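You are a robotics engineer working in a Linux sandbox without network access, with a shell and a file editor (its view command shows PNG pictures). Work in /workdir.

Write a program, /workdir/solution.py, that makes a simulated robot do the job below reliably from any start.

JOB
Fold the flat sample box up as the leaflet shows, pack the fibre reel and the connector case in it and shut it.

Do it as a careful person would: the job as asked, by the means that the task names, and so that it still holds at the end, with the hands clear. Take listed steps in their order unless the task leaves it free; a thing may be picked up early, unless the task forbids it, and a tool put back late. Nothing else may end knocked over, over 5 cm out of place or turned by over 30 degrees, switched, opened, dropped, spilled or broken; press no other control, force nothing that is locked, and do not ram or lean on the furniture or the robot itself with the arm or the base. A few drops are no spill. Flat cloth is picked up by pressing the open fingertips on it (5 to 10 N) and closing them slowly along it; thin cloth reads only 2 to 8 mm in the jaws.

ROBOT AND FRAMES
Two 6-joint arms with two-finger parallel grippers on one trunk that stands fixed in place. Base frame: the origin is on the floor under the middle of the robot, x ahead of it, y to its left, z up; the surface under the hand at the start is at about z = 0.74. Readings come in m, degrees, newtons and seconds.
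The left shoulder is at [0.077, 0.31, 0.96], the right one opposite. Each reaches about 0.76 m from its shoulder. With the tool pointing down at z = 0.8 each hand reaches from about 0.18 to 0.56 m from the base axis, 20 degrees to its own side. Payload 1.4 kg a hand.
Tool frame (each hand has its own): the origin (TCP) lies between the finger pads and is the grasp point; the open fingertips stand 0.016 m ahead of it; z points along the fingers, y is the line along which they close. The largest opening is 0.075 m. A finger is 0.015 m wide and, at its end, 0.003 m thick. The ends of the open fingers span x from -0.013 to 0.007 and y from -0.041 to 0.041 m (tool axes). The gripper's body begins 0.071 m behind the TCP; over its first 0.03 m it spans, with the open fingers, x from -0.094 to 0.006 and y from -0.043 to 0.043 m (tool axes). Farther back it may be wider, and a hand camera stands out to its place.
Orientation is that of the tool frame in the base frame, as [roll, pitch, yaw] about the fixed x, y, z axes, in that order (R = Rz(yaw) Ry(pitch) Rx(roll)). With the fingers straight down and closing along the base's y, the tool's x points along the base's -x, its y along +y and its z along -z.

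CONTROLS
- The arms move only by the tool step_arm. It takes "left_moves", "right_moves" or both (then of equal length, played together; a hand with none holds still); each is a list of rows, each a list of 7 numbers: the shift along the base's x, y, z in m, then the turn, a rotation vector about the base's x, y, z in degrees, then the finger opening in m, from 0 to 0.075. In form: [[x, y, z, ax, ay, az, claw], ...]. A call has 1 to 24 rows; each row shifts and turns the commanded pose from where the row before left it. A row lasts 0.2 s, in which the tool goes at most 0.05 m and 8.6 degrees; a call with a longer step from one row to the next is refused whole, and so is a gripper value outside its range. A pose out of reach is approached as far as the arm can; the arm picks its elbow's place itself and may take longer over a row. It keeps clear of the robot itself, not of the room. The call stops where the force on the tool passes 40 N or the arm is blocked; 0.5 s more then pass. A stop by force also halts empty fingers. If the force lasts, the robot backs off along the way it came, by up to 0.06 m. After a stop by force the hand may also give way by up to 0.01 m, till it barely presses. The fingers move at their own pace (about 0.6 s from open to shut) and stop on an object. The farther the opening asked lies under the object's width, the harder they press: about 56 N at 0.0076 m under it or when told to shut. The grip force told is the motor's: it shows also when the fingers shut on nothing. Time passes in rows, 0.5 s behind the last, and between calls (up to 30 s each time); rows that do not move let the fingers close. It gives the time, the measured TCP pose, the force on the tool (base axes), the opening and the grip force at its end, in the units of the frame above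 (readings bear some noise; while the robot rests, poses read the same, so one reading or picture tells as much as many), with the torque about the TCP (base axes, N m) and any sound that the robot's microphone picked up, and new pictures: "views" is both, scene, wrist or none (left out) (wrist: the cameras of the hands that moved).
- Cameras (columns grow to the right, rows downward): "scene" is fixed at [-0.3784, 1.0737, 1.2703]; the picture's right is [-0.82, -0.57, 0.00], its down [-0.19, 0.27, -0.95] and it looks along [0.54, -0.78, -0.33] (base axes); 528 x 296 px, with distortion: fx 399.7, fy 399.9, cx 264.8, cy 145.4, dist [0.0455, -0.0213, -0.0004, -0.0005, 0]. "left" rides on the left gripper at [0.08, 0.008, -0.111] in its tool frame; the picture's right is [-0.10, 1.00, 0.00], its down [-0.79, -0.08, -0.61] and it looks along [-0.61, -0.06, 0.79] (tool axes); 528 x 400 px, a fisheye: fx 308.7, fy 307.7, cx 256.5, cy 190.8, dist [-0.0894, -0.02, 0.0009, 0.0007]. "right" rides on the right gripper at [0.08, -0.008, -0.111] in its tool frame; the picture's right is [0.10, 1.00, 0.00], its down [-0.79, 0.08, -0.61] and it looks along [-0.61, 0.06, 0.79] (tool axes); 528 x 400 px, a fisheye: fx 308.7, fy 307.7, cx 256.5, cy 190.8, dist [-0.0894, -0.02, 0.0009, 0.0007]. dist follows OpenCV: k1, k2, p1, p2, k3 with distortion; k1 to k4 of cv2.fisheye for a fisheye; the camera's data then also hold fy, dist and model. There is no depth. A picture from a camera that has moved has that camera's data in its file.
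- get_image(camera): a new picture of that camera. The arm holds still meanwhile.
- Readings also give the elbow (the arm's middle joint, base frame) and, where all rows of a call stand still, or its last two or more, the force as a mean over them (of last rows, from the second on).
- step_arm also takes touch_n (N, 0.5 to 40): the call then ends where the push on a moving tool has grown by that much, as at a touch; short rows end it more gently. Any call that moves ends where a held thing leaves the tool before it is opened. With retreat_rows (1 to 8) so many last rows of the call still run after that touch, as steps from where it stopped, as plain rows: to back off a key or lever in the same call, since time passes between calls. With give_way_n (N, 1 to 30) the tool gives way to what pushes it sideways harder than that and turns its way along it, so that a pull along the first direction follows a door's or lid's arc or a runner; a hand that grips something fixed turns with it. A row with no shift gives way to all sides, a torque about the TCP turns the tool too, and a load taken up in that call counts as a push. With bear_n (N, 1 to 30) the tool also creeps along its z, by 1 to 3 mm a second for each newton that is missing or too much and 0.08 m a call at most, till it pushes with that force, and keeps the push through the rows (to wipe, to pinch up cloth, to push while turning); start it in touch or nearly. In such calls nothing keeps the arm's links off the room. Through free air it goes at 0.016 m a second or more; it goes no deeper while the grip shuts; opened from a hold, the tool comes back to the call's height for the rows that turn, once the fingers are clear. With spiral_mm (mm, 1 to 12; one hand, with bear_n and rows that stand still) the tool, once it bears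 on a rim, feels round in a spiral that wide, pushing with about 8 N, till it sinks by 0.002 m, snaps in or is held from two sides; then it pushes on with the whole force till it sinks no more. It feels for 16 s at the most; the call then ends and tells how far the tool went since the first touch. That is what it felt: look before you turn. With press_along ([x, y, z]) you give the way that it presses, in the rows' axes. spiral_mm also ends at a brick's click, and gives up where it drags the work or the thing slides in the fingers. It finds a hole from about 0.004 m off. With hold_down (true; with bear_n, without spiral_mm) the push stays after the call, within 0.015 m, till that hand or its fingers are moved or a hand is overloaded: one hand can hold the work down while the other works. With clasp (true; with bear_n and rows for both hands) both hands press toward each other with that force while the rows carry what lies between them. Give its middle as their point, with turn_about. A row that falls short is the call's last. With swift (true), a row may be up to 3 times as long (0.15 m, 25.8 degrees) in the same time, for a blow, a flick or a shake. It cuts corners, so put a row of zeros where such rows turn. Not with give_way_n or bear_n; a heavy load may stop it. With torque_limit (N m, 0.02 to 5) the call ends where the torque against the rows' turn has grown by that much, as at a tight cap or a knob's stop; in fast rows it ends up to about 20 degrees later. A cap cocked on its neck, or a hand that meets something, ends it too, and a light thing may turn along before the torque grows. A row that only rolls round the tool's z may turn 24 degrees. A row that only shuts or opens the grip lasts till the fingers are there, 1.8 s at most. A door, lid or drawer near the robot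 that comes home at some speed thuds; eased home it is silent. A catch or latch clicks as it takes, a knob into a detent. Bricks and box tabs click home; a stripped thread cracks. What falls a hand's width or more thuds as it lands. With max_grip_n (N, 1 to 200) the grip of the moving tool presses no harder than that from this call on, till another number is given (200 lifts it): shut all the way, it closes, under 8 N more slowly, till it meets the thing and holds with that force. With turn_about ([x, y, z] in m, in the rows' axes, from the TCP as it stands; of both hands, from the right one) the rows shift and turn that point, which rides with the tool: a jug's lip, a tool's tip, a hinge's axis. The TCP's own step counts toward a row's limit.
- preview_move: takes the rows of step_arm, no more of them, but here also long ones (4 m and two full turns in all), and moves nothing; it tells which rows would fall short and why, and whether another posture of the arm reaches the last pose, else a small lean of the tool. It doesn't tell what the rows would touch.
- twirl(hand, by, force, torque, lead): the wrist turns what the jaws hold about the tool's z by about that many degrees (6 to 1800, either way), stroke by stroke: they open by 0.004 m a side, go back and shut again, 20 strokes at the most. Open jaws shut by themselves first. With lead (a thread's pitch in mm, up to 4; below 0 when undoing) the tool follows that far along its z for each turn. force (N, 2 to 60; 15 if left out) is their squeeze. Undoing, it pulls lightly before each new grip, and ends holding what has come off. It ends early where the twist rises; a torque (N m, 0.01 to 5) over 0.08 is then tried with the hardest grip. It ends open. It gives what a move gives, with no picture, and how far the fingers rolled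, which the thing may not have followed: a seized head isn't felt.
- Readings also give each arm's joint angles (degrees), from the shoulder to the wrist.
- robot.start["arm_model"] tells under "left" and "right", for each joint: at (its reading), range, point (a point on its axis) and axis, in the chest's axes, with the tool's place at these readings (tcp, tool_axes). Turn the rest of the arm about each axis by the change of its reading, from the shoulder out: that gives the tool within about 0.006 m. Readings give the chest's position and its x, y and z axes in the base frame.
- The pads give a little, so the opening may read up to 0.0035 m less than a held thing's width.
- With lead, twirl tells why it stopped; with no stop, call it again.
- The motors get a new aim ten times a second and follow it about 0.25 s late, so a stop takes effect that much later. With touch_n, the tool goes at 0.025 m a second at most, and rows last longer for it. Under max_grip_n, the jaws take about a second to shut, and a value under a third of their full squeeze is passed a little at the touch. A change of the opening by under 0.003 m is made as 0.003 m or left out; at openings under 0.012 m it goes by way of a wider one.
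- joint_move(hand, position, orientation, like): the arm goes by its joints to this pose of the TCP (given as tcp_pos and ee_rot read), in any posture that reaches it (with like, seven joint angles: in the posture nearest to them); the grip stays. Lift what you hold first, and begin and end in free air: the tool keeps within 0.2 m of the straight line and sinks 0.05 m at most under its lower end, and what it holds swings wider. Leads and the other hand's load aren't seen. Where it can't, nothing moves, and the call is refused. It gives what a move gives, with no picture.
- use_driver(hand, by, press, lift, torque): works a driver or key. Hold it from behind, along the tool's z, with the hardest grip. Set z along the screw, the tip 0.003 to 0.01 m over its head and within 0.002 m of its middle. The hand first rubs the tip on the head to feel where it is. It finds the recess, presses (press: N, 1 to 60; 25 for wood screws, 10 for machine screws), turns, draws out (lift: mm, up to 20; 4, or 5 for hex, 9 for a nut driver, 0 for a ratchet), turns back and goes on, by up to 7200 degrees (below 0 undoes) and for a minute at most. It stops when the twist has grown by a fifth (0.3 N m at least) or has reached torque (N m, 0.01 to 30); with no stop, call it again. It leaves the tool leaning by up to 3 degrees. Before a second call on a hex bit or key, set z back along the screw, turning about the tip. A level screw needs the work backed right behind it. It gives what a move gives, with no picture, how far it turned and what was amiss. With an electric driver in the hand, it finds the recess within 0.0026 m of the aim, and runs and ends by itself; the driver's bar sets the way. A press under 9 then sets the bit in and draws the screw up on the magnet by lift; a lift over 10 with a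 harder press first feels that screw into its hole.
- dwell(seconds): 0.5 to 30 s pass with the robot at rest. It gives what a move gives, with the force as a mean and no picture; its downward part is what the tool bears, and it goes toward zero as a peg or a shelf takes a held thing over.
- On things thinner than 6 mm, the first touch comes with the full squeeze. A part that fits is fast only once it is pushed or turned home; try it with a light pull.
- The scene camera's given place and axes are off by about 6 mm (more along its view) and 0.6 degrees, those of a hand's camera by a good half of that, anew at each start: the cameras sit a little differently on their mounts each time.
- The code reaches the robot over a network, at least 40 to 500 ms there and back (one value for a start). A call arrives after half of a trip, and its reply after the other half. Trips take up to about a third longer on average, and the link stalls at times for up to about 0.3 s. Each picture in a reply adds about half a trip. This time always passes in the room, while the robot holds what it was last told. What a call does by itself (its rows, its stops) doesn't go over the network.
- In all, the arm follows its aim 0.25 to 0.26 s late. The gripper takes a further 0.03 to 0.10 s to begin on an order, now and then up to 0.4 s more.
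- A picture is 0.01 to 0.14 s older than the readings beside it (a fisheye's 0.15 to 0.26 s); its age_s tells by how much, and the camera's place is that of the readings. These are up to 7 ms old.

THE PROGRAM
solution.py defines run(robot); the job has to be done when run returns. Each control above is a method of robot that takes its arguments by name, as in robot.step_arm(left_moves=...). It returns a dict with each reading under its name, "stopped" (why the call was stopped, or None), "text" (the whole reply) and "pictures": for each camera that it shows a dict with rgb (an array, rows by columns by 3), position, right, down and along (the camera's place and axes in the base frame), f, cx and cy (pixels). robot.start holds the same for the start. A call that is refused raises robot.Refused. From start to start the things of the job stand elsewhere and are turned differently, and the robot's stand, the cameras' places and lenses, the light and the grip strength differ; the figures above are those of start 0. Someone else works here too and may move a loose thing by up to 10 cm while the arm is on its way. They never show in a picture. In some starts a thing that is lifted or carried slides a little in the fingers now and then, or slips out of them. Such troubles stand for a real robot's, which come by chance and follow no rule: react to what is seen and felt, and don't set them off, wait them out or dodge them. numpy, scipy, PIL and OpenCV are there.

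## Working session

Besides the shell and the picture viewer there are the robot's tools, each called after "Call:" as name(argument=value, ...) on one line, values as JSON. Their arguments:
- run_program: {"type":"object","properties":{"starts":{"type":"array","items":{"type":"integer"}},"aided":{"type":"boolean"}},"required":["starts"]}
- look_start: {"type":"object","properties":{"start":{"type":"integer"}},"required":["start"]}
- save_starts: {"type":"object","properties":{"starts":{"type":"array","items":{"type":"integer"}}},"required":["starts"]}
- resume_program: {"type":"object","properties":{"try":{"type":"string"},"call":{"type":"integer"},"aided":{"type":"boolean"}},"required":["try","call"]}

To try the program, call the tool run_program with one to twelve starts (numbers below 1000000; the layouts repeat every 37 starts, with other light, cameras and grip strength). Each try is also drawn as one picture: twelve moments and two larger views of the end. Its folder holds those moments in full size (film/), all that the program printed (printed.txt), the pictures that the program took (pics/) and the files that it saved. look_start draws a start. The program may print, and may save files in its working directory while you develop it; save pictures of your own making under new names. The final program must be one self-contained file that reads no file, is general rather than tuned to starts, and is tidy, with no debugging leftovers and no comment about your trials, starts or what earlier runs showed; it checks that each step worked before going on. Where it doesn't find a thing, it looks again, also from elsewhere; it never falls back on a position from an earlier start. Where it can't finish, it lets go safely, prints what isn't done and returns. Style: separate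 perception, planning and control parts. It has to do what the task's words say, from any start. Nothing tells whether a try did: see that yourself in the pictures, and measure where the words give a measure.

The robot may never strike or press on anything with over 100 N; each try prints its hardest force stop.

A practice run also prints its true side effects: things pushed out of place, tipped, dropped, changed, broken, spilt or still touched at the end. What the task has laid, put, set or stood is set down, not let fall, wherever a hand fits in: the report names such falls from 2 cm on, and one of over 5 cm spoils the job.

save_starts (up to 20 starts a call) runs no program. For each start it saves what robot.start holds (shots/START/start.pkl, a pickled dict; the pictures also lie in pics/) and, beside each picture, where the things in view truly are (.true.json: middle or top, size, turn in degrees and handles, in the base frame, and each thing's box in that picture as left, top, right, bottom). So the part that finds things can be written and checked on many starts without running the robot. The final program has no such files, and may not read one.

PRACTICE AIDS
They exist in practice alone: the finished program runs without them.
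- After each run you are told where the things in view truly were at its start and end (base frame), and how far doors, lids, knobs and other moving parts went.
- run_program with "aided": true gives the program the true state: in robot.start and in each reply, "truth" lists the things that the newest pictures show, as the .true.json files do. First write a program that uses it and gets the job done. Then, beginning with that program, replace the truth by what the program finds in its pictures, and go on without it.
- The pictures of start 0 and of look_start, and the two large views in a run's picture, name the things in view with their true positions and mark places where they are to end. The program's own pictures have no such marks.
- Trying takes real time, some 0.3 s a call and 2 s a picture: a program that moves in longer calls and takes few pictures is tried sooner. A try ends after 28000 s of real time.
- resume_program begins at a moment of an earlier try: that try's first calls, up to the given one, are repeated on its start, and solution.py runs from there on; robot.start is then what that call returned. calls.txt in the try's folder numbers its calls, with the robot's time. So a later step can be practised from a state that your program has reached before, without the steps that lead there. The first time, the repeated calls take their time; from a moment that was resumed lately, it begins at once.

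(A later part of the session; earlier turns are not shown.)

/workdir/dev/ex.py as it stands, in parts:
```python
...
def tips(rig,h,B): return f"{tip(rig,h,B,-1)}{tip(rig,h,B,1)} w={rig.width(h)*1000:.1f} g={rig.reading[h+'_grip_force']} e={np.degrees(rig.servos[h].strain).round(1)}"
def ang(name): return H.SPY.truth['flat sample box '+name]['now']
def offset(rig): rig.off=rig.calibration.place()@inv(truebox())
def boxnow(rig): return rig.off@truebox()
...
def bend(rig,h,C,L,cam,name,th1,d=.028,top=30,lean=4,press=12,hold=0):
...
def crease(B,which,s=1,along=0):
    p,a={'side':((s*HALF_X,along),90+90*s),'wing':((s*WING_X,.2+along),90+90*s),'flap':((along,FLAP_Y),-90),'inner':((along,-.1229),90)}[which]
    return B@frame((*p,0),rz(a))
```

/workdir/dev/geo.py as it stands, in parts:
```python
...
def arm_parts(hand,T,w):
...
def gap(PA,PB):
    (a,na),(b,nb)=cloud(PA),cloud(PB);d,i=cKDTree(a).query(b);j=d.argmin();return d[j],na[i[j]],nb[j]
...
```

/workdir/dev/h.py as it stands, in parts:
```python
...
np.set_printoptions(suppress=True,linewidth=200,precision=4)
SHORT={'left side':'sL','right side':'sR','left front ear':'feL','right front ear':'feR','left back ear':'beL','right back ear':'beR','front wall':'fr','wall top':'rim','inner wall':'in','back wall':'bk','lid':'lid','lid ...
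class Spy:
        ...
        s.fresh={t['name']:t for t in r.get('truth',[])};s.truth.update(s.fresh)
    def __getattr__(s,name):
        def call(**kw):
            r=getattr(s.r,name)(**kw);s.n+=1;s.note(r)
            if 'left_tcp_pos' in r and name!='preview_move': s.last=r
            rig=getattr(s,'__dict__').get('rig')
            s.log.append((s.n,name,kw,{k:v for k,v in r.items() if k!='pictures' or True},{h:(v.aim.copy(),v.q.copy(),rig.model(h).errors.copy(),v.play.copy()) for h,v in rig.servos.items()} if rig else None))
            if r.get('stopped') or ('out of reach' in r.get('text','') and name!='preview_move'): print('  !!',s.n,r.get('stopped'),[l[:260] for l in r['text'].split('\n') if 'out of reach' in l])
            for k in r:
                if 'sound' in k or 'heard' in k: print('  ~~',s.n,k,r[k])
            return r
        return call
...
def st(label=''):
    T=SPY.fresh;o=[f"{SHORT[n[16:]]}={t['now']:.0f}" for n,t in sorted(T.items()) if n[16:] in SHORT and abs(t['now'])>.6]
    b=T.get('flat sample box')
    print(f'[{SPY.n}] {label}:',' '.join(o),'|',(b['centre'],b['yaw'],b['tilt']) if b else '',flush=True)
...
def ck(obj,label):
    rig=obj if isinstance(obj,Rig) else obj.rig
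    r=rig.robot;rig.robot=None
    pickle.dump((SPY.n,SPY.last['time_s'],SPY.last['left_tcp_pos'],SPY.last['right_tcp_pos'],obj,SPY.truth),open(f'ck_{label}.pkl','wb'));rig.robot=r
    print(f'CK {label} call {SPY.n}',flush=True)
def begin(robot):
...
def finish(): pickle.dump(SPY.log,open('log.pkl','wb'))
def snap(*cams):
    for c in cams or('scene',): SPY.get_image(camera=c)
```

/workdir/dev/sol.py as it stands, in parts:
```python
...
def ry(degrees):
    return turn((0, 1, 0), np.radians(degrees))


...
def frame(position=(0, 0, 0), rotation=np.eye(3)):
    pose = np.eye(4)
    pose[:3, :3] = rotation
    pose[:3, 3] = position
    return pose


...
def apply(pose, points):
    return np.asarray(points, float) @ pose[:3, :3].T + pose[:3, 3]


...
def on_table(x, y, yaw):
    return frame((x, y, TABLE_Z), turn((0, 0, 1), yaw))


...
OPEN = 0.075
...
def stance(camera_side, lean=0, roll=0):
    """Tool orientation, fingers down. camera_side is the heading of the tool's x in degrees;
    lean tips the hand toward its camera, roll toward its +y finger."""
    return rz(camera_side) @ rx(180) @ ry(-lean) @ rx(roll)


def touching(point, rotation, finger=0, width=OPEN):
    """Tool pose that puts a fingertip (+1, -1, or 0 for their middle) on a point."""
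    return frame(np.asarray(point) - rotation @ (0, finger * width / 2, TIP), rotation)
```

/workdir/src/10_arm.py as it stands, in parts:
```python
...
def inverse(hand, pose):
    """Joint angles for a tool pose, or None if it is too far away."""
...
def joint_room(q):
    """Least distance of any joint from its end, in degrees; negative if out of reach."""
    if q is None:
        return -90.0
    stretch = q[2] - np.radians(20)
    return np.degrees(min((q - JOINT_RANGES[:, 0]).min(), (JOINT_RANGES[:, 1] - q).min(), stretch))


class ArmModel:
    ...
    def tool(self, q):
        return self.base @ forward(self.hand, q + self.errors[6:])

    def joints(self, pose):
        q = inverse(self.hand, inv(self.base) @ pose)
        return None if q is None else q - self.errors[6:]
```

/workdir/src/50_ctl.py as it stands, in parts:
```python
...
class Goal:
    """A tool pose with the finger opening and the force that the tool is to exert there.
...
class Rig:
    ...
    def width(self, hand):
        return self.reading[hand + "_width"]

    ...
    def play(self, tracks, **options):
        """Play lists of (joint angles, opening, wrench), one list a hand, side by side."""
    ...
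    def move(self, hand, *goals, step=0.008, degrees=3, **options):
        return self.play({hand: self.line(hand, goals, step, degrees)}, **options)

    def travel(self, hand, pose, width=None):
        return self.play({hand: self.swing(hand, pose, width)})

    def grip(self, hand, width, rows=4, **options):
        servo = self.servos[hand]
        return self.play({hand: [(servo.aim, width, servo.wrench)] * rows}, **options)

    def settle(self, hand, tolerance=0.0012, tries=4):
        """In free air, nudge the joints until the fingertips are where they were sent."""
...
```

View /workdir/start0/pics/000_scene.png

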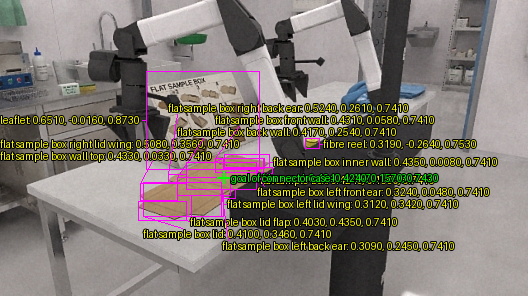

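```bash
cd /workdir && cat runs/013_start1/printed.txt | cut -c1-260 | head -60; cat runs/017_start1/printed.txt | cut -c1-400; cat runs/013_start1/solution.py
```

```text
resumed 010_start1/ck_cal.pkl
== 16 12 0 0 [-133.4    0.9   -1.2][-75.8   0.6   1.1] w=57.7 g=12.5 e=[-0.2  4.4  2.8 -1.7 -2.6  0.5]
0:3/57.7/12 4:8/57.5/11 8:14/57.2/8 12:3/42.1/0 16:3/38.7/0 20:3/38.5/0 25:3/38.5/0 30:3/38.2/0
[61] after: sL=3 | ([0.431, 0.067, 0.742], -3.0, 0)
== 16 20 0 0 [-133.2    1.1   -1.2][-83.4   0.8   1.1] w=49.9 g=16.3 e=[-0.3  4.3  2.8 -2.3 -2.3 -0.3]
0:5/41.1/6 4:10/40.8/6 8:14/40.8/4 12:16/40.8/4 16:3/39.5/0 20:3/39.5/0 25:3/39.5/0 30:3/39.3/0
[78] after: sL=3 | ([0.432, 0.067, 0.742], -3.0, 0)
== 16 14 14 0 [-133.4    0.1    0.7][-79.7   0.1   2.6] w=53.8 g=9.2 e=[0.3 5.  3.2 1.2 0.1 0.5]
0:6/53.8/9 4:10/52.5/10 8:15/52.3/8 12:19/50.7/9 16:22/40.8/7 20:27/40.8/6 25:32/40.6/5 30:37/40.3/4
[92] after: sL=15 | ([0.433, 0.068, 0.742], -3.0, 0)
== 16 14 -8 0 [-131.6   -1.3   -0.3][-86.6  -0.9   1.6] w=45.0 g=10.5 e=[-0.6  4.7  2.1 -4.6 -2.9 -0.3]
0:17/41.3/8 4:22/41.1/7 8:26/41.1/6 12:31/40.8/5 16:35/40.8/4 20:39/40.6/3 25:44/40.3/2 30:49/40.0/1
[109] after: sL=23 | ([0.435, 0.069, 0.742], -2.0, 0)
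== 16 14 3 12 [-133.7    1.3   -0.8][-78.8  12.8   1.4] w=56.2 g=9.3 e=[-0.3  4.5  2.8 -1.4 -2.   0.6]
  !! 121 stopped in row 5 (left hand): the held thing left the tool; the commanded pose is now the measured one []
0:26/46.0/8 4:32/42.1/12 8:36/41.9/11 12:41/41.6/10 16:45/41.3/9 20:49/41.1/7 25:54/40.8/6 30:56/40.3/3
[123] after: sL=29 | ([0.44, 0.073, 0.742], 0.0, 0)
== 16 14 3 -12 [-129.    -2.8   -1.2][-80.7 -13.2   1. ] w=49.4 g=9.1 e=[-0.1  4.6  2.2  0.3 -2.8  0.4]
0:35/41.9/7 4:41/41.3/4 8:45/41.1/2 12:49/40.8/1 16:53/40.8/0 20:56/40.8/0 25:61/40.6/0 30:65/40.6/0
[140] after: sL=34 | ([0.439, 0.073, 0.742], 0.0, 0)
resumed 010_start1/ck_cal.pkl
lift left side lean 0 yaw 0 w=62.1 (4, 0):4/62.1/6 (8, 0):9/61.9/5 (10, 0):0/48.9/0 -> 0.0
lift left lid wing lean 4 yaw 25 w=62.4 (2, 0):3/62.4/10 (2, 6):6/61.6/7 (2, 12):1/42.1/0 -> 0.7
lift right lid wing lean -5 yaw -12 w=64.5 (4, 0):5/64.2/8 (8, 0):0/47.1/0 -> 0.1
  !! 89 None ["left hand out of reach, approached as far as the arm can: row 1 (row 1: the arm can't take that pose from this posture; short by 0.0 m and 5.0 degrees)"]
lift lid flap lean 5 yaw 12 w=63.2 (4, 0):5/63.2/5 (8, 0):0/46.8/0 -> 0.3
import sys; sys.path.insert(0,'/workdir/dev')
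from ex import *
def run(robot):
    spy,rig,label=begin(robot)
    try:
        offset(rig);h='left';s=-1;f=-1
        for press,grip,lean,yaw,deg in[(16,12,0,0,1.5),(16,20,0,0,1.5),(16,14,14,0,1.5),(16,14,-8,0,1.5),(16,14,3,12,1.5),(16,14,3,-12,1.5)]:
            B=boxnow(rig)
            R=lambda p:ry(-s*p)@stance(90+yaw,lean)
            P=lambda z:B@touching((s*.135,0,z),R(-4),f)
            rig.travel(h,P(.03),OPEN);rig.move(h,P(.009),step=.005);rig.settle(h)
            rig.move(h,P(0.001),Goal(P(0.001),force=(0,0,-press),at=(.002,0,TIP)),step=.003)
            rig.grip(h,.04,rows=6,max_grip_n=grip);print('==',press,grip,lean,yaw,tips(rig,h,B))
            w=rig.width(h);p=apply(inv(B)@rig.tool(h),(0,-f*w/2,TIP));p[2]=.003;o=[]
            for a in(0,4,8,12,16,20,25,30):
                w=rig.width(h)
                rig.move(h,Goal(B@touching(p,R(a),-f,w),force=(0,0,-press),at=(.002,-f*w/2,TIP)),degrees=deg)
                o.append(f"{a}:{ang('left side'):.0f}/{rig.width(h)*1000:.1f}/{rig.reading['left_grip_force']:.0f}")
                if a>3 and ang('left side')<1: break
            print(' '.join(o))
            rig.move(h,Goal(rig.aim(h)),Goal(frame((0,0,.03))@rig.aim(h),OPEN));st('after')
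    finally: finish()
```

```bash
cd /workdir && cat > solution.py <<'EOF'
import sys; sys.path.insert(0,'/workdir/dev')
from ex import *
def pinch(rig,h,C,L,cam,press=15,grip=10,r0=-3.2,gap=.005):
    fi=1 if cam>0 else -1;R0=stance(cam,0,0);K=lambda f,w:np.array([.001,f*w/2,TIP])
    R=lambda a:ry(a+r0)@R0
    put=lambda p,r,k:C@frame(np.array(p)-r@k,r)
    P=lambda z:put((-L-gap,0,z),R(0),K(-fi,OPEN))
    rig.travel(h,P(.03),OPEN);rig.move(h,P(.008),step=.005);rig.settle(h,.0015,3)
    rig.move(h,P(0.001),Goal(P(0.001),force=(0,0,-press),at=K(0,0)),step=.003)
    rig.grip(h,L-.003,rows=6,max_grip_n=grip);w=rig.width(h)
    p=apply(inv(C)@rig.tool(h),K(fi,w));p[2]=.003
    print('pinch',tips(rig,h,C))
    return lambda a:Goal(put(p,R(a),K(fi,w)),force=(0,0,-press),at=K(fi,w))
def away(rig,h): rig.grip(h,OPEN);rig.move(h,Goal(rig.aim(h)),Goal(frame((0,0,.04))@rig.aim(h)))
def run(robot):
    spy,rig,label=begin(robot)
    try:
        offset(rig);h='left';C=lambda *a:crease(boxnow(rig),*a)
        s=lambda n,c:print(f"   {ang(n):.1f}",tips(rig,h,c))
        c=C('side',-1);n='left side'
        G=pinch(rig,h,c,.043,90);rig.move(h,G(5),degrees=2);s(n,c)
        for i in range(3): spy.dwell(seconds=3);s(n,c)
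        for a in(6,7,8,9,10,11,12):
            rig.move(h,G(a),degrees=2);s(n,c)
            if ang(n)<1: break
        away(rig,h)
        print('fast')
        G=pinch(rig,h,c,.043,90);rig.move(h,G(28),degrees=8);s(n,c);away(rig,h);st('after')
        print('two hands')
        B=boxnow(rig);T=lambda z:B@touching((.07,-.02,z),stance(-90,0,0),0,0)
        rig.travel('right',T(.04),0);rig.move('right',T(.003),Goal(T(.003),force=(0,0,-15)),step=.005)
        for r0,push in((-4,6),(-12,6),(-20,4)):
            c=C('wing',-1);n='left lid wing';L=.035;R=ry(r0)@stance(90)
            c=C('side',-1)@frame((0,.0,0));n='left side';L=.043
            if ang(n)>2: c=C('side',-1)@frame((0,-.095,0));n='left front ear';L=.041
            if ang(n)>2: break
            P=lambda x,z:c@touching((x,0,z),R,-1);F=c[:3,0]*push;at=(0,-OPEN/2,TIP)
            rig.travel(h,P(-L-.005,.03),OPEN);rig.move(h,P(-L-.005,.008),step=.005);rig.settle(h,.0015,3)
            rig.move(h,P(-L-.005,0),Goal(P(-L-.005,0),force=(0,0,-4),at=at),step=.003);s(n,c)
            rig.move(h,Goal(P(-L,0),force=F+(0,0,-2),at=at),step=.002);rig.grip(h,OPEN,2);s(n,c)
            for th in(4,8,12,16,22,30):
                t=np.radians(th);rig.move(h,Goal(P(-L*np.cos(t),L*np.sin(t)),force=F,at=at),step=.002);s('left side',c)
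                if th>8 and ang('left side')<1: break
            rig.move(h,Goal(P(-L-.01,.03)));st('after')
    finally: finish()
EOF
```

```text
(no output)
```

Call:
resume_program(try="010_start1", call=47, aided=true)

```text
start 1: the program crashed; ended at 151 s after 25 calls; force stops 0; side effects: none; picture: runs/018_start1/film.png
truly, at the start (base frame, m): flat sample box middle [0.434, 0.067, 0.741], turned -3.0 degrees; fibre reel middle [0.481, -0.137, 0.753], turned -35.0 degrees; flat sample box inside top [0.435, 0.068, 0.743], turned -3.0 degrees; connector case middle [0.465, -0.249, 0.752], turned 51.0 degrees; flat sample box left side middle [0.326, 0.072, 0.741], turned to 0.0 degrees (shut 90.0, open 0.0); flat sample box left back ear middle [0.332, 0.17, 0.741], turned to 0.0 degrees (shut 90.0, open 0.0); flat sample box back wall middle [0.44, 0.165, 0.741], turned to -0.0 degrees (shut 90.0, open 0.0); flat sample box left front ear middle [0.321, -0.028, 0.741], turned to -0.0 degrees (shut 90.0, open 0.0); flat sample box left lid wing middle [0.347, 0.266, 0.741], turned to 0.0 degrees (shut 90.0, open 0.0); flat sample box front wall middle [0.429, -0.032, 0.741], turned to -0.0 degrees (shut 90.0, open 0.0); flat sample box lid middle [0.445, 0.258, 0.741], turned to 0.0 degrees (shut 90.0, open 0.0); flat sample box wall top middle [0.428, -0.056, 0.741], turned to -0.0 degrees (shut 90.0, open 0.0); flat sample box inner wall middle [0.427, -0.081, 0.741], turned to 0.0 degrees (shut 90.0, open 0.0); flat sample box right side middle [0.542, 0.061, 0.741], turned to 0.0 degrees (shut 90.0, open 0.0); flat sample box right back ear middle [0.547, 0.158, 0.741], turned to 0.0 degrees (shut 90.0, open 0.0);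 flat sample box lid flap middle [0.449, 0.346, 0.741], turned to 0.0 degrees (shut 90.0, open 0.0)
truly, at the end (base frame, m): flat sample box middle [0.428, 0.067, 0.742], turned -4.0 degrees; fibre reel middle [0.481, -0.137, 0.753], turned -35.0 degrees; flat sample box inside top [0.429, 0.068, 0.743], turned -4.0 degrees; connector case middle [0.465, -0.249, 0.752], turned 51.0 degrees; flat sample box left side middle [0.32, 0.073, 0.742], turned to 2.4 degrees (shut 90.0, open 0.0); flat sample box left front ear middle [0.314, -0.027, 0.742], turned to 0.0 degrees (shut 90.0, open 0.0); flat sample box left back ear middle [0.327, 0.171, 0.742], turned to 0.0 degrees (shut 90.0, open 0.0); flat sample box front wall middle [0.422, -0.032, 0.742], turned to 0.0 degrees (shut 90.0, open 0.0); flat sample box back wall middle [0.435, 0.165, 0.742], turned to -0.0 degrees (shut 90.0, open 0.0); flat sample box wall top middle [0.421, -0.056, 0.742], turned to -0.0 degrees (shut 90.0, open 0.0); flat sample box inner wall middle [0.419, -0.081, 0.742], turned to -0.0 degrees (shut 90.0, open 0.0); flat sample box left lid wing middle [0.343, 0.266, 0.742], turned to 0.0 degrees (shut 90.0, open 0.0); flat sample box right side middle [0.536, 0.06, 0.742], turned to 0.0 degrees (shut 90.0, open 0.0); flat sample box lid middle [0.441, 0.257, 0.741], turned to -0.0 degrees (shut 90.0, open 0.0); flat sample box right front ear middle [0.53, -0.04, 0.742], turned to 0.0 degrees (shut 90.0, open 0.0); flat sample box right back ear middle [0.542, 0.157, 0.742], turned to 0.0 degrees (shut 90.0, open 0.0)
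truly, parts that move: flat sample box left side turns from 90 (shut) to 0 (open) degrees: 0 at the start, 0 to 13.1 on the way, 2.4 at the end; flat sample box left back ear turns from 90 (shut) to 0 (open) degrees: 0 at the start, 0 to 0 on the way, 0 at the end; flat sample box back wall turns from 90 (shut) to 0 (open) degrees: -0 at the start, -0 to -0 on the way, -0 at the end; flat sample box left front ear turns from 90 (shut) to 0 (open) degrees: -0 at the start, -0 to -0 on the way, 0 at the end; flat sample box left lid wing turns from 90 (shut) to 0 (open) degrees: 0 at the start, 0 to 0 on the way, 0 at the end; flat sample box front wall turns from 90 (shut) to 0 (open) degrees: -0 at the start, -0 to -0 on the way, 0 at the end; flat sample box lid turns from 90 (shut) to 0 (open) degrees: 0 at the start, 0 to 0 on the way, -0 at the end; flat sample box wall top turns from 90 (shut) to 0 (open) degrees: -0 at the start, -0 to -0 on the way, -0 at the end
resumed 010_start1/ck_cal.pkl
pinch [-46.9   1.8  -0.9][9.5 1.4 1.3] w=56.4 g=7.4 e=[-0.1  4.3  2.2 -1.9 -1.8 -0. ]
   5.2 [-47.    1.2   3.3][9.4 1.  1.6] w=56.4 g=7.4 e=[-0.7  4.1  1.5  0.1 -5.  -0.7]
   5.3 [-47.    1.2   3.3][9.4 1.  1.6] w=56.4 g=7.4 e=[-0.7  4.1  1.5  0.1 -5.  -0.7]
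   5.4 [-47.    1.2   3.3][9.4 1.  1.6] w=56.4 g=7.4 e=[-0.7  4.1  1.5  0.1 -5.  -0.7]
   5.4 [-47.    1.2   3.3][9.4 1.  1.6] w=56.4 g=7.4 e=[-0.7  4.1  1.5  0.1 -5.  -0.7]
   6.5 [-46.9   1.4   4.2][9.2 1.3 1.5] w=56.2 g=6.3 e=[-0.7  4.1  1.5 -0.1 -4.9 -0.8]
   7.3 [-46.5   1.4   4.6][9.6 1.3 1.3] w=56.2 g=6.0 e=[-0.7  4.3  1.1  0.1 -4.9 -0.9]
   8.8 [-46.4   1.3   6. ][7.  1.3 1.5] w=53.6 g=8.5 e=[-0.7  4.1  1.5 -0.7 -4.5 -1. ]
   9.4 [-46.1   1.3   6.6][7.3 1.2 1.6] w=53.6 g=8.4 e=[-0.9  4.4  0.9 -0.3 -4.6 -1.2]
   10.6 [-45.8   1.4   7.6][7.5 1.3 1.7] w=53.6 g=8.0 e=[-0.8  4.5  0.8 -0.5 -4.4 -1.3]
   12.2 [-45.5   1.6   8.6][7.3 1.5 1.7] w=53.3 g=7.7 e=[-0.7  4.4  0.9 -0.9 -4.  -1.2]
   13.1 [-45.5   1.7   9.3][7.2 1.7 1.6] w=53.3 g=6.3 e=[-0.8  4.4  0.8 -1.1 -4.1 -1.5]
fast
pinch [-47.7   0.2  -1.1][15.1  0.7  1.2] w=62.9 g=9.4 e=[-0.3  4.3  2.7 -1.6 -1.3  0.4]
   2.4 [-27.3  -0.3  19.9][13.7 -0.5  2.5] w=44.5 g=0.1 e=[-0.4  4.5  0.5 -4.2 -1.9 -2.2]
[72] after: sL=2 | ([0.428, 0.067, 0.742], -4.0, 0)
two hands
Traceback (most recent call last):
  File "solution.py", line 31, in run
    rig.travel('right',T(.04),0);rig.move('right',T(.003),Goal(T(.003),force=(0,0,-15)),step=.005)
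    ~~~~~~~~~~^^^^^^^^^^^^^^^^^^
  File "/workdir/dev/sol.py", line 676, in travel
    return self.play({hand: self.swing(hand, pose, width)})
                            ~~~~~~~~~~^^^^^^^^^^^^^^^^^^^
  File "/workdir/dev/sol.py", line 666, in swing
    start, end = self.servos[hand].aim, self.joints(hand, pose)
                                        ~~~~~~~~~~~^^^^^^^^^^^^
  File "/workdir/dev/sol.py", line 611, in joints
    raise Trouble(f"the {hand} hand cannot reach {pose[:3, 3].round(3)}")
sol.Trouble: the right hand cannot reach [0.484 0.046 0.796]
```

```bash
cd /workdir && cat > /tmp/a.py <<'EOF'
import sys; sys.path.insert(0,'/workdir/dev')
from geo import *
from ex import crease
B=on_table(.422,.067,np.radians(-3))
c=crease(B,'side',-1)
for r0 in(-4,-20):
  TL=c@touching((-.045,0,0),ry(r0)@stance(90),-1);print(joint_room(inverse('left',TL)))
  for X,Y in((.03,-.06),(.05,-.06),(.06,-.07)):
    for cam in(-70,-100,-130):
      for lean in(10,25):
        TR=B@touching((X,Y,.003),stance(cam,lean),0,0)
        print(r0,X,Y,cam,lean,round(joint_room(inverse('right',TR))),np.round(gap(arm_parts('left',TL,OPEN),arm_parts('right',TR,0))[0],3))
EOF
python3 /tmp/a.py
```

```text
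57.17249492095754
-4 0.03 -0.06 -70 10 34 0.006
-4 0.03 -0.06 -70 25 44 0.021
-4 0.03 -0.06 -100 10 38 0.022
-4 0.03 -0.06 -100 25 62 0.016
-4 0.03 -0.06 -130 10 40 0.019
-4 0.03 -0.06 -130 25 69 0.004
-4 0.05 -0.06 -70 10 29 0.02
-4 0.05 -0.06 -70 25 39 0.038
-4 0.05 -0.06 -100 10 30 0.041
-4 0.05 -0.06 -100 25 57 0.033
-4 0.05 -0.06 -130 10 30 0.031
-4 0.05 -0.06 -130 25 63 0.012
-4 0.06 -0.07 -70 10 28 0.03
-4 0.06 -0.07 -70 25 37 0.046
-4 0.06 -0.07 -100 10 29 0.049
-4 0.06 -0.07 -100 25 56 0.044
-4 0.06 -0.07 -130 10 29 0.045
-4 0.06 -0.07 -130 25 63 0.023
52.54942354801865
-20 0.03 -0.06 -70 10 34 0.022
-20 0.03 -0.06 -70 25 44 0.033
-20 0.03 -0.06 -100 10 38 0.046
-20 0.03 -0.06 -100 25 62 0.045
-20 0.03 -0.06 -130 10 40 0.039
-20 0.03 -0.06 -130 25 69 0.026
-20 0.05 -0.06 -70 10 29 0.042
-20 0.05 -0.06 -70 25 39 0.052
-20 0.05 -0.06 -100 10 30 0.065
-20 0.05 -0.06 -100 25 57 0.065
-20 0.05 -0.06 -130 10 30 0.053
-20 0.05 -0.06 -130 25 63 0.045
-20 0.06 -0.07 -70 10 28 0.052
-20 0.06 -0.07 -70 25 37 0.062
-20 0.06 -0.07 -100 10 29 0.077
-20 0.06 -0.07 -100 25 56 0.077
-20 0.06 -0.07 -130 10 29 0.067
-20 0.06 -0.07 -130 25 63 0.058
```

```bash
cd /workdir && cat > solution.py <<'EOF'
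import sys; sys.path.insert(0,'/workdir/dev')
from ex import *
def run(robot):
    spy,rig,label=begin(robot)
    try:
        offset(rig);h='left';C=lambda *a:crease(boxnow(rig),*a)
        s=lambda n,c:print(f"   {ang(n):.1f}",tips(rig,h,c),rig.reading[h+'_force'])
        B=boxnow(rig);T=lambda z:B@touching((.05,-.06,z),stance(-100,15,0),0,0)
        rig.travel('right',T(.04),0);rig.move('right',T(.003),Goal(T(.003),force=(0,0,-18)),step=.005)
        ck(rig,'held')
        for r0,push in((-4,4),(-4,8),(-12,6),(-20,4),(-4,12)):
            c=C('side',-1);n='left side';L=.043;R=ry(r0)@stance(90)
            if ang(n)>2: c=C('wing',-1);n='left lid wing';L=.035
            if ang(n)>2: break
            print('==',r0,push,n)
            P=lambda x,z:c@touching((x,0,z),R,-1);F=c[:3,0]*push;at=(0,-OPEN/2,TIP)
            rig.travel(h,P(-L-.007,.03),OPEN);rig.move(h,P(-L-.007,.008),step=.005);rig.settle(h,.0015,3)
            rig.move(h,P(-L-.007,0),Goal(P(-L-.007,0),force=(0,0,-5),at=at),step=.003);s(n,c)
            rig.move(h,Goal(P(-L-.003,0),force=F+(0,0,-2),at=at),step=.002);rig.grip(h,OPEN,2);s(n,c)
            for th in(4,8,12,16,22,30):
                t=np.radians(th);rig.move(h,Goal(P(-.003-L*np.cos(t),L*np.sin(t)),force=F,at=at),step=.002);s(n,c)
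                if th>8 and ang(n)<1: break
            rig.move(h,Goal(P(-L-.01,.03)));st('after')
    finally: finish()
EOF
```

```text
(no output)
```

Call:
resume_program(try="010_start1", call=47, aided=true)

```text
start 1: the program ran to its end; ended at 189 s after 70 calls; force stops 0; side effects: sample box is still touched; picture: runs/019_start1/film.png
truly, at the start (base frame, m): flat sample box middle [0.434, 0.067, 0.741], turned -3.0 degrees; fibre reel middle [0.481, -0.137, 0.753], turned -35.0 degrees; flat sample box inside top [0.435, 0.068, 0.743], turned -3.0 degrees; connector case middle [0.465, -0.249, 0.752], turned 51.0 degrees; flat sample box left side middle [0.326, 0.072, 0.741], turned to 0.0 degrees (shut 90.0, open 0.0); flat sample box left back ear middle [0.332, 0.17, 0.741], turned to 0.0 degrees (shut 90.0, open 0.0); flat sample box back wall middle [0.44, 0.165, 0.741], turned to -0.0 degrees (shut 90.0, open 0.0); flat sample box left front ear middle [0.321, -0.028, 0.741], turned to -0.0 degrees (shut 90.0, open 0.0); flat sample box left lid wing middle [0.347, 0.266, 0.741], turned to 0.0 degrees (shut 90.0, open 0.0); flat sample box front wall middle [0.429, -0.032, 0.741], turned to -0.0 degrees (shut 90.0, open 0.0); flat sample box lid middle [0.445, 0.258, 0.741], turned to 0.0 degrees (shut 90.0, open 0.0); flat sample box wall top middle [0.428, -0.056, 0.741], turned to -0.0 degrees (shut 90.0, open 0.0); flat sample box inner wall middle [0.427, -0.081, 0.741], turned to 0.0 degrees (shut 90.0, open 0.0); flat sample box right side middle [0.542, 0.061, 0.741], turned to 0.0 degrees (shut 90.0, open 0.0); flat sample box right back ear middle [0.547, 0.158, 0.741], turned to 0.0 degrees (shut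 90.0, open 0.0); flat sample box lid flap middle [0.449, 0.346, 0.741], turned to 0.0 degrees (shut 90.0, open 0.0)
truly, at the end (base frame, m): flat sample box middle [0.434, 0.067, 0.741], turned -3.0 degrees; fibre reel middle [0.481, -0.137, 0.753], turned -35.0 degrees; flat sample box inside top [0.434, 0.068, 0.743], turned -3.0 degrees; connector case middle [0.465, -0.249, 0.752], turned 51.0 degrees; flat sample box left back ear middle [0.332, 0.17, 0.742], turned to -0.0 degrees (shut 90.0, open 0.0); flat sample box front wall middle [0.429, -0.031, 0.741], turned to 0.0 degrees (shut 90.0, open 0.0); flat sample box right front ear middle [0.537, -0.039, 0.741], turned to 0.0 degrees (shut 90.0, open 0.0); flat sample box wall top middle [0.428, -0.056, 0.742], turned to -0.0 degrees (shut 90.0, open 0.0); flat sample box right side middle [0.542, 0.061, 0.741], turned to 0.0 degrees (shut 90.0, open 0.0); flat sample box left side middle [0.326, 0.072, 0.742], turned to -0.0 degrees (shut 90.0, open 0.0); flat sample box inner wall middle [0.426, -0.081, 0.742], turned to -0.0 degrees (shut 90.0, open 0.0); flat sample box left lid wing middle [0.346, 0.266, 0.742], turned to -0.0 degrees (shut 90.0, open 0.0); flat sample box back wall middle [0.44, 0.165, 0.742], turned to -0.0 degrees (shut 90.0, open 0.0); flat sample box left front ear middle [0.321, -0.028, 0.741], turned to 0.0 degrees (shut 90.0, open 0.0); flat sample box lid middle [0.444, 0.258, 0.742], turned to 0.0 degrees (shut 90.0, open 0.0); flat sample box right back ear middle [0.547, 0.158, 0.742], turned to -0.0 degrees (shut 90.0, open 0.0)
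truly, parts that move: flat sample box left side turns from 90 (shut) to 0 (open) degrees: 0 at the start, 0 to 0 on the way, -0 at the end; flat sample box left back ear turns from 90 (shut) to 0 (open) degrees: 0 at the start, 0 to 0 on the way, -0 at the end; flat sample box back wall turns from 90 (shut) to 0 (open) degrees: -0 at the start, -0 to -0 on the way, -0 at the end; flat sample box left front ear turns from 90 (shut) to 0 (open) degrees: -0 at the start, -0 to -0 on the way, 0 at the end; flat sample box left lid wing turns from 90 (shut) to 0 (open) degrees: 0 at the start, 0 to 0 on the way, -0 at the end; flat sample box front wall turns from 90 (shut) to 0 (open) degrees: -0 at the start, -0 to -0 on the way, 0 at the end; flat sample box lid turns from 90 (shut) to 0 (open) degrees: 0 at the start, 0 to 0 on the way, 0 at the end; flat sample box wall top turns from 90 (shut) to 0 (open) degrees: -0 at the start, -0 to -0 on the way, -0 at the end
.5  74.2][19.9 87.5 94.2] w=74.9 g=0.0 e=[ 11.3  12.6  -4.8 -20.6   6.8 -12.8] [-0.9, 0.6, -4.2]
[100] after:  | ([0.434, 0.067, 0.741], -3.0, 0)
== -4 12 left side
   -0.0 [-90.9  82.2  26.1][-19.4 103.5  20.2] w=74.9 g=0.0 e=[ 11.2   9.5  -5.8 -16.2   1.9  -9.7] [-0.1, -0.7, 3.1]
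  !! 107 None ['left hand out of reach, approached as far as the arm can: row 2 (row 2: the arm would meet the other arm; short by 0.016 m and 3.0 degrees)']
  !! 108 None ['left hand out of reach, approached as far as the arm can: row 1 (row 1: the arm would meet the other arm; short by 0.015 m and 3.0 degrees)']
   -0.0 [-62.2  78.8  28.8][  9.5 100.5  27.9] w=74.9 g=0.1 e=[ 0.   0.   0.1 -0.   0.  -0. ] [-2.4, 0.1, -0.6]
  !! 109 None ['left hand out of reach, approached as far as the arm can: row 1 (row 1: the arm would meet the other arm; short by 0.025 m and 5.0 degrees)']
  !! 110 None ['left hand out of reach, approached as far as the arm can: row 1 (row 1: the arm would meet the other arm; short by 0.004 m and 1.0 degrees)']
  !! 111 None ['left hand out of reach, approached as far as the arm can: row 2 (row 2: the arm would meet the other arm; short by 0.004 m and 1.0 degrees)']
   -0.0 [-62.   78.7  28.8][  9.6 100.4  27.9] w=74.9 g=0.1 e=[ 0.  0.  0. -0.  0. -0.] [-3.3, 0.8, -1.3]
  !! 112 None ['left hand out of reach, approached as far as the arm can: row 1 (row 1: the arm would meet the other arm; short by 0.025 m and 5.0 degrees)']
  !! 113 None ['left hand out of reach, approached as far as the arm can: row 2 (row 2: the arm would meet the other arm; short by 0.003 m and 1.0 degrees)']
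  !! 114 None ['left hand out of reach, approached as far as the arm can: row 1 (row 1: the arm would meet the other arm; short by 0.003 m and 1.0 degrees)']
   -0.0 [-61.4  78.5  29. ][ 10.2 100.3  28.2] w=74.9 g=0.2 e=[-0.  0.  0. -0. -0. -0.] [-2.9, 0.5, -0.5]
  !! 115 None ['left hand out of reach, approached as far as the arm can: row 1 (row 1: the arm would meet the other arm; short by 0.023 m and 6.0 degrees)']
  !! 116 None ['left hand out of reach, approached as far as the arm can: row 1 (row 1: the arm would meet the other arm; short by 0.003 m and 1.0 degrees)']
   -0.0 [-61.1  78.5  29.1][ 10.6 100.2  28.3] w=74.9 g=0.0 e=[-0.  0. -0.  0. -0.  0.] [-2.0, 1.2, -1.3]
  !! 117 None ['left hand out of reach, approached as far as the arm can: row 1 (row 1: the arm would meet the other arm; short by 0.037 m and 8.0 degrees)']
[117] after:  | ([0.434, 0.067, 0.741], -3.0, 0)
```

```bash
cd /workdir && head -30 runs/019_start1/printed.txt | cut -c1-250; python3 dev/v.py 19 film 3 5 7 11 n=2 w=600
```

```text
resumed 010_start1/ck_cal.pkl
CK held call 49
== -4 4 left side
  !! 50 None ['left hand out of reach, approached as far as the arm can: row 17 (row 17: the arm would meet the other arm; short by 0.02 m and 5.0 degrees)']
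  !! 51 None ['left hand out of reach, approached as far as the arm can: row 1 (row 1: the arm would meet the other arm; short by 0.012 m and 2.0 degrees)']
  !! 52 None ['left hand out of reach, approached as far as the arm can: row 1 (row 1: the arm would meet the other arm; short by 0.01 m and 2.0 degrees)']
  !! 53 None ['left hand out of reach, approached as far as the arm can: row 3 (row 3: the arm would meet the other arm; short by 0.003 m and 1.0 degrees)']
   -0.0 [-24.3  56.8  59.1][46.  82.3 63.4] w=74.9 g=0.0 e=[-0. -0.  0. -0.  0.  0.] [-0.4, -0.5, 2.8]
  !! 54 None ['left hand out of reach, approached as far as the arm can: row 1 (row 1: the arm would meet the other arm; short by 0.007 m and 2.0 degrees)']
  !! 55 None ['left hand out of reach, approached as far as the arm can: row 12 (row 12: the arm would meet the other arm; short by 0.003 m and 1.0 degrees)']
  !! 56 None ['left hand out of reach, approached as far as the arm can: row 1 (row 1: the arm would meet the other arm; short by 0.003 m and 1.0 degrees)']
   -0.0 [-22.5  57.3  58.7][47.8 82.6 63.4] w=74.9 g=0.0 e=[ 0.1 -0.1 -0.2  0.2 -0.1  0.2] [1.2, 0.4, 1.5]
  !! 58 None ['left hand out of reach, approached as far as the arm can: row 1 (row 1: the arm would meet the other arm; short by 0.008 m and 2.0 degrees)']
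  !! 59 None ['left hand out of reach, approached as far as the arm can: row 6 (row 6: the arm would meet the other arm; short by 0.003 m and 1.0 degrees)']
   -0.0 [-22.9  57.   58.6][47.4 82.4 63.4] w=74.9 g=0.0 e=[ 0. -0. -0.  0.  0.  0.] [1.3, 0.1, 1.8]
  !! 60 None ['left hand out of reach, approached as far as the arm can: row 1 (row 1: the arm would meet the other arm; short by 0.007 m and 2.0 degrees)']
  !! 61 None ['left hand out of reach, approached as far as the arm can: row 3 (row 3: the arm would meet the other arm; short by 0.003 m and 1.0 degrees)']
   -0.0 [-23.2  56.7  58.5][47.1 82.  63.3] w=74.9 g=0.1 e=[-0.  0. -0.  0. -0.  0.] [1.1, -0.5, 1.2]
  !! 62 None ['left hand out of reach, approached as far as the arm can: row 1 (row 1: the arm would meet the other arm; short by 0.007 m and 2.0 degrees)']
  !! 63 None ['left hand out of reach, approached as far as the arm can: row 1 (row 1: the arm would meet the other arm; short by 0.003 m and 1.0 degrees)']
   -0.0 [-23.3  56.7  58.5][47.  82.  63.2] w=74.9 g=0.0 e=[-0. -0.  0.  0. -0.  0.] [0.8, -0.1, 2.1]
  !! 64 None ['left hand out of reach, approached as far as the arm can: row 1 (row 1: the arm would meet the other arm; short by 0.013 m and 3.0 degrees)']
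[64] after:  | ([0.434, 0.067, 0.741], -3.0, 0)
== -4 8 left side
  !! 65 None ['left hand out of reach, approached as far as the arm can: row 1 (row 1: the arm would meet the other arm; short by 0.011 m and 2.0 degrees)']
  !! 66 None ['left hand out of reach, approached as far as the arm can: row 1 (row 1: the arm would meet the other arm; short by 0.012 m and 2.0 degrees)']
  !! 67 None ['left hand out of reach, approached as far as the arm can: row 1 (row 1: the arm would meet the other arm; short by 0.009 m and 2.0 degrees)']
  !! 68 None ['left hand out of reach, approached as far as the arm can: row 2 (row 2: the arm would meet the other arm; short by 0.003 m and 1.0 degrees)']
   -0.0 [-23.5  56.6  58.3][46.8 82.  63. ] w=74.9 g=0.0 e=[0. 0. 0. 0. 0. 0.] [-0.9, 1.5, 1.2]
  !! 69 None ['left hand out of reach, approached as far as the arm can: row 1 (row 1: the arm would meet the other arm; short by 0.007 m and 2.0 degrees)']
4 (375, 1200, 3)
```

View /tmp/v.png

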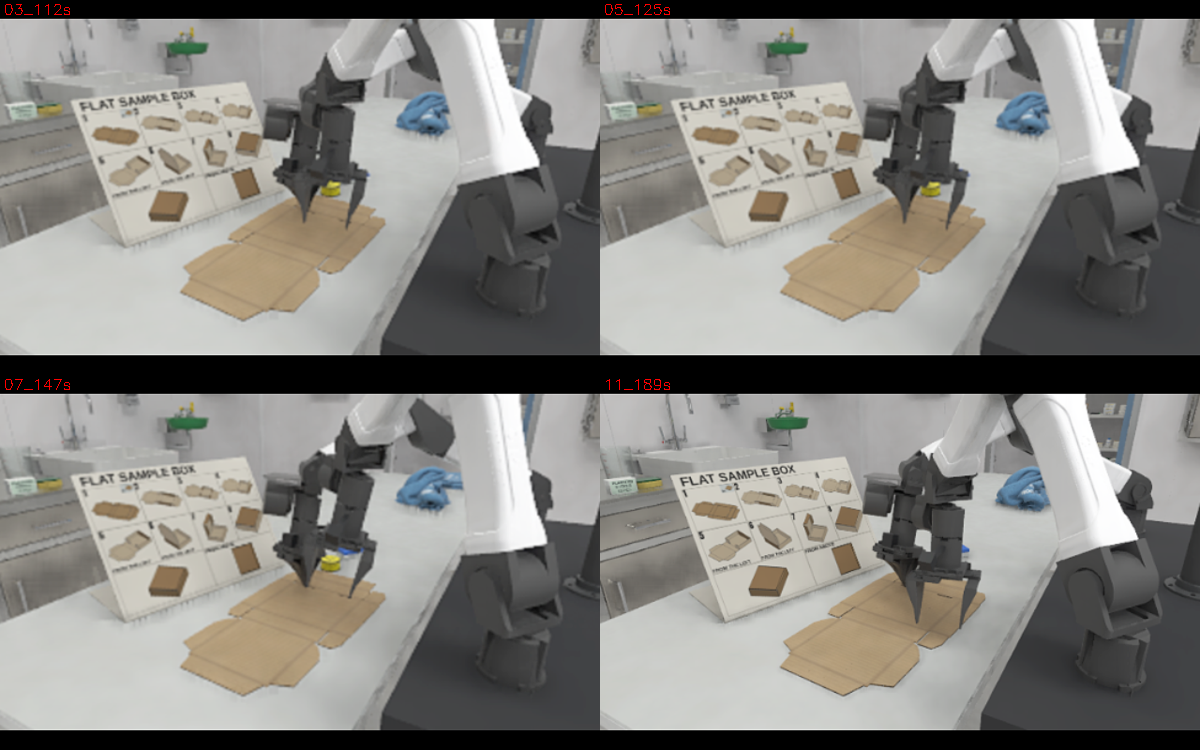

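```bash
cd /workdir && python3 - <<'EOF'
s=open('solution.py').read()
s=s.replace("        rig.travel('right',T(.04),0)","        rig.travel(h,C('side',-1)@touching((-.05,0,.05),stance(90),-1),OPEN)\n        rig.travel('right',T(.04),0)")
open('solution.py','w').write(s)
s=open('dev/h.py').read()
s=s.replace("""print('  !!',s.n,r.get('stopped'),[l[:260] for l in r['text'].split('\\n') if 'out of reach' in l])""","""s.bad(r)""")
s=s.replace("    def __getattr__(s,name):","""    nbad=0
    def bad(s,r):
        print('  !!',s.n,r.get('stopped'),[l[:5]+l[58:220] for l in r['text'].split('\\n') if 'out of reach' in l]);s.nbad+=1
        if s.nbad>s.maxbad: raise SystemExit('too many')
    maxbad=6
    def __getattr__(s,name):""")
open('dev/h.py','w').write(s)
EOF
```

```text
(no output)
```

Call:
resume_program(try="010_start1", call=47, aided=true)

```text
start 1: the program crashed; ended at 131 s after 25 calls; force stops 0; side effects: none; picture: runs/020_start1/film.png
truly, at the start (base frame, m): flat sample box middle [0.434, 0.067, 0.741], turned -3.0 degrees; fibre reel middle [0.481, -0.137, 0.753], turned -35.0 degrees; flat sample box inside top [0.435, 0.068, 0.743], turned -3.0 degrees; connector case middle [0.465, -0.249, 0.752], turned 51.0 degrees; flat sample box left side middle [0.326, 0.072, 0.741], turned to 0.0 degrees (shut 90.0, open 0.0); flat sample box left back ear middle [0.332, 0.17, 0.741], turned to 0.0 degrees (shut 90.0, open 0.0); flat sample box back wall middle [0.44, 0.165, 0.741], turned to -0.0 degrees (shut 90.0, open 0.0); flat sample box left front ear middle [0.321, -0.028, 0.741], turned to -0.0 degrees (shut 90.0, open 0.0); flat sample box left lid wing middle [0.347, 0.266, 0.741], turned to 0.0 degrees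 (shut 90.0, open 0.0); flat sample box front wall middle [0.429, -0.032, 0.741], turned to -0.0 degrees (shut 90.0, open 0.0); flat sample box lid middle [0.445, 0.258, 0.741], turned to 0.0 degrees (shut 90.0, open 0.0); flat sample box wall top middle [0.428, -0.056, 0.741], turned to -0.0 degrees (shut 90.0, open 0.0); flat sample box inner wall middle [0.427, -0.081, 0.741], turned to 0.0 degrees (shut 90.0, open 0.0); flat sample box right side middle [0.542, 0.061, 0.741], turned to 0.0 degrees (shut 90.0, open 0.0); flat sample box right back ear middle [0.547, 0.158, 0.741], turned to 0.0 degrees (shut 90.0, open 0.0); flat sample box lid flap middle [0.449, 0.346, 0.741], turned to 0.0 degrees (shut 90.0, open 0.0)
truly, at the end (base frame, m): flat sample box middle [0.483, 0.064, 0.742], turned 2.0 degrees; fibre reel middle [0.481, -0.137, 0.753], turned -35.0 degrees; flat sample box inside top [0.482, 0.066, 0.743], turned 2.0 degrees; connector case middle [0.465, -0.249, 0.752], turned 51.0 degrees; flat sample box left side middle [0.374, 0.06, 0.742], turned to -0.0 degrees (shut 90.0, open 0.0); flat sample box front wall middle [0.487, -0.034, 0.742], turned to -0.0 degrees (shut 90.0, open 0.0); flat sample box wall top middle [0.488, -0.059, 0.742], turned to 0.0 degrees (shut 90.0, open 0.0); flat sample box left front ear middle [0.379, -0.04, 0.742], turned to 0.0 degrees (shut 90.0, open 0.0); flat sample box inner wall middle [0.489, -0.083, 0.742], turned to 0.0 degrees (shut 90.0, open 0.0); flat sample box left back ear middle [0.371, 0.157, 0.742], turned to 0.0 degrees (shut 90.0, open 0.0); flat sample box right front ear middle [0.595, -0.031, 0.742], turned to 0.1 degrees (shut 90.0, open 0.0); flat sample box back wall middle [0.478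, 0.162, 0.742], turned to -0.0 degrees (shut 90.0, open 0.0); flat sample box right side middle [0.591, 0.069, 0.742], turned to 0.0 degrees (shut 90.0, open 0.0); flat sample box right back ear middle [0.586, 0.166, 0.742], turned to 0.0 degrees (shut 90.0, open 0.0); flat sample box left lid wing middle [0.376, 0.254, 0.742], turned to -0.0 degrees (shut 90.0, open 0.0); flat sample box lid middle [0.475, 0.255, 0.742], turned to 0.0 degrees (shut 90.0, open 0.0)
truly, parts that move: flat sample box left side turns from 90 (shut) to 0 (open) degrees: 0 at the start, -0.1 to 0 on the way, -0 at the end; flat sample box left back ear turns from 90 (shut) to 0 (open) degrees: 0 at the start, 0 to 0 on the way, 0 at the end; flat sample box back wall turns from 90 (shut) to 0 (open) degrees: -0 at the start, -0 to -0 on the way, -0 at the end; flat sample box left front ear turns from 90 (shut) to 0 (open) degrees: -0 at the start, -0 to -0 on the way, 0 at the end; flat sample box left lid wing turns from 90 (shut) to 0 (open) degrees: 0 at the start, 0 to 0 on the way, -0 at the end; flat sample box front wall turns from 90 (shut) to 0 (open) degrees: -0 at the start, -0 to -0 on the way, -0 at the end; flat sample box lid turns from 90 (shut) to 0 (open) degrees: 0 at the start, 0 to 0 on the way, 0 at the end; flat sample box wall top turns from 90 (shut) to 0 (open) degrees: -0 at the start, -0 to -0 on the way, 0 at the end
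resumed 010_start1/ck_cal.pkl
  !! 50 None ['right row 1 (row 1: the arm would meet the other arm; short by 0.006 m and 1.0 degrees)']
CK held call 50
== -4 4 left side
   0.0 [-51.7   1.2   0.4][23.1  1.4  5.5] w=74.9 g=0.1 e=[ 0.2  2.   1.6 -2.2  0.2  0.3] [2.5, -0.6, 9.5]
   -0.1 [-22.9  -5.1   1.2][51.2 -5.1 11.9] w=74.9 g=0.1 e=[-0.3  0.8 -0.6 -1.1  1.1 -0.7] [-3.0, 3.2, 2.6]
   -0.1 [-21.7  -5.8   3.3][52.4 -5.7 14.4] w=74.9 g=0.0 e=[-0.3 -2.  -0.9 -0.3  1.1 -0.7] [-0.3, -0.1, -4.6]
   -0.1 [-18.3  -8.    6.4][55.7 -7.7 18.3] w=74.9 g=0.1 e=[-0.2 -2.  -0.7  0.2  1.  -0.7] [-1.0, -0.8, -4.4]
   -0.1 [-16.   -9.8   8.6][57.9 -9.6 20.8] w=74.9 g=0.1 e=[-0.3 -2.3 -0.5  0.5  1.  -0.7] [-0.3, 0.0, -4.3]
[59] after:  | ([0.456, 0.065, 0.742], 0.0, 0)
== -4 8 left side
   -0.1 [-51.9  -1.4   0.3][22.8 -1.5  5.4] w=74.9 g=0.1 e=[ 0.   2.1  1.6 -1.7 -0.9  0.4] [2.4, -2.1, 9.7]
   -0.0 [  2.5 -17.7   7.1][ 75.4 -17.3  24.1] w=74.9 g=0.1 e=[-0.5  0.7 -0.3 -1.4  1.  -0.9] [-5.0, 3.5, 1.8]
  !! 66 None ['left row 1 (row 1: the arm would meet the other arm; short by 0.008 m and 1.0 degrees)']
   -0.0 [  4.5 -16.2   6.7][ 77.4 -15.7  24. ] w=74.9 g=0.0 e=[0.  0.  0.  0.  0.1 0. ] [-5.0, 3.1, 2.2]
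  !! 67 None ['left row 1 (row 1: the arm would meet the other arm; short by 0.006 m and 1.0 degrees)']
   -0.0 [  5.8 -15.1   6.2][ 78.7 -14.7  23.6] w=74.9 g=0.0 e=[ 0.5 -3.   1.3  0.1  0.7  0.6] [-3.4, 2.8, 1.8]
  !! 69 None ['left row 1 (row 1: the arm would meet the other arm; short by 0.004 m and 0.0 degrees)']
   -0.0 [  5.1 -15.9   6.7][ 77.9 -15.5  24.3] w=74.9 g=0.0 e=[-0. -0.  0. -0. -0. -0.] [-3.4, 2.6, 1.8]
  !! 70 None ['left row 1 (row 1: the arm would meet the other arm; short by 0.013 m and 2.0 degrees)']
[70] after:  | ([0.483, 0.064, 0.742], 2.0, 0)
== -12 6 left side
  !! 71 None ['left row 1 (row 1: the arm would meet the other arm; short by 0.012 m and 1.0 degrees)']
  !! 72 None ['left row 1 (row 1: the arm would meet the other arm; short by 0.01 m and 1.0 degrees)']
too many
```

```bash
cd /workdir
cat >> dev/ex.py <<'EOF'
def prise(rig,h,C,L,cam,name,goal=20,press=17,need=7.,r0=-3.0,gap=.004,lean=0,v=0):
    fi=1 if cam>0 else -1;K=lambda f,w:np.array([.001,f*w/2,TIP]);R=lambda a:ry(a)@stance(cam,lean)
    put=lambda p,r,k:C@frame(np.array(p)-r@k,r)
    P=lambda z:put((-L-gap,0,z),R(r0),K(-fi,OPEN))
    rig.travel(h,P(.03),OPEN);rig.move(h,P(.008),step=.005);rig.settle(h,.0015,3)
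    rig.move(h,P(0.001),Goal(P(0.001),force=(0,0,-press),at=K(0,0)),step=.003)
    at=lambda f:apply(inv(C)@rig.tool(h),K(f,rig.width(h)))
    z0=at(-fi)[2]-at(fi)[2];a=r0;wc=OPEN;o=[];best=0;n=rig.robot.n
    for i in range(45):
        w=rig.width(h);g=rig.reading[h+'_grip_force'];rise=at(-fi)[2]-at(fi)[2]-z0
        o.append(f"{a:.0f}:{ang(name):.0f}/{rise*1000:.1f}/{w*1000:.1f}/{g:.0f}")
        if g>3: best=max(best,rise)
        if best>L*np.sin(np.radians(goal)): break
        if g<need:
            if wc<L-.002: break
            wc-=.0031
        else: a+=1+(rise>.009)*.5
        p=at(fi);p[2]=.003
        rig.play({h:[(rig.joints(h,put(p,R(a),K(fi,min(w,wc+.001)))),wc,Goal(put(p,R(a),K(fi,w)),force=(0,0,-press),at=K(fi,w*min(1,(a-r0)/2))).wrench)]*2})
    n=rig.robot.n-n
    rig.grip(h,OPEN);rig.move(h,Goal(rig.aim(h)),Goal(frame((0,0,.04))@rig.aim(h)))
    print(f'prise {name} n={n}',*(o if v else o[::4]+o[-2:]),'->',ang(name))
EOF
cat > solution.py <<'EOF'
import sys; sys.path.insert(0,'/workdir/dev')
from ex import *
def run(robot):
    spy,rig,label=begin(robot)
    try:
        offset(rig);h='left';C=lambda *a:crease(boxnow(rig),*a)
        prise(rig,h,C('side',-1),.043,90,'left side',v=1)
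        prise(rig,h,C('wing',-1),.035,90,'left lid wing',v=1)
        prise(rig,h,C('wing',1),.035,-90,'right lid wing',v=1)
        prise(rig,h,C('side',1),.043,-90,'right side',v=1);st();ck(rig,'prised')
        if ang('left side')>2:
            for th in(70,110,135,150): bend(rig,h,C('side',-1),.043,90,'left side',th);snap()
    finally: finish()
EOF
```

```text
(no output)
```

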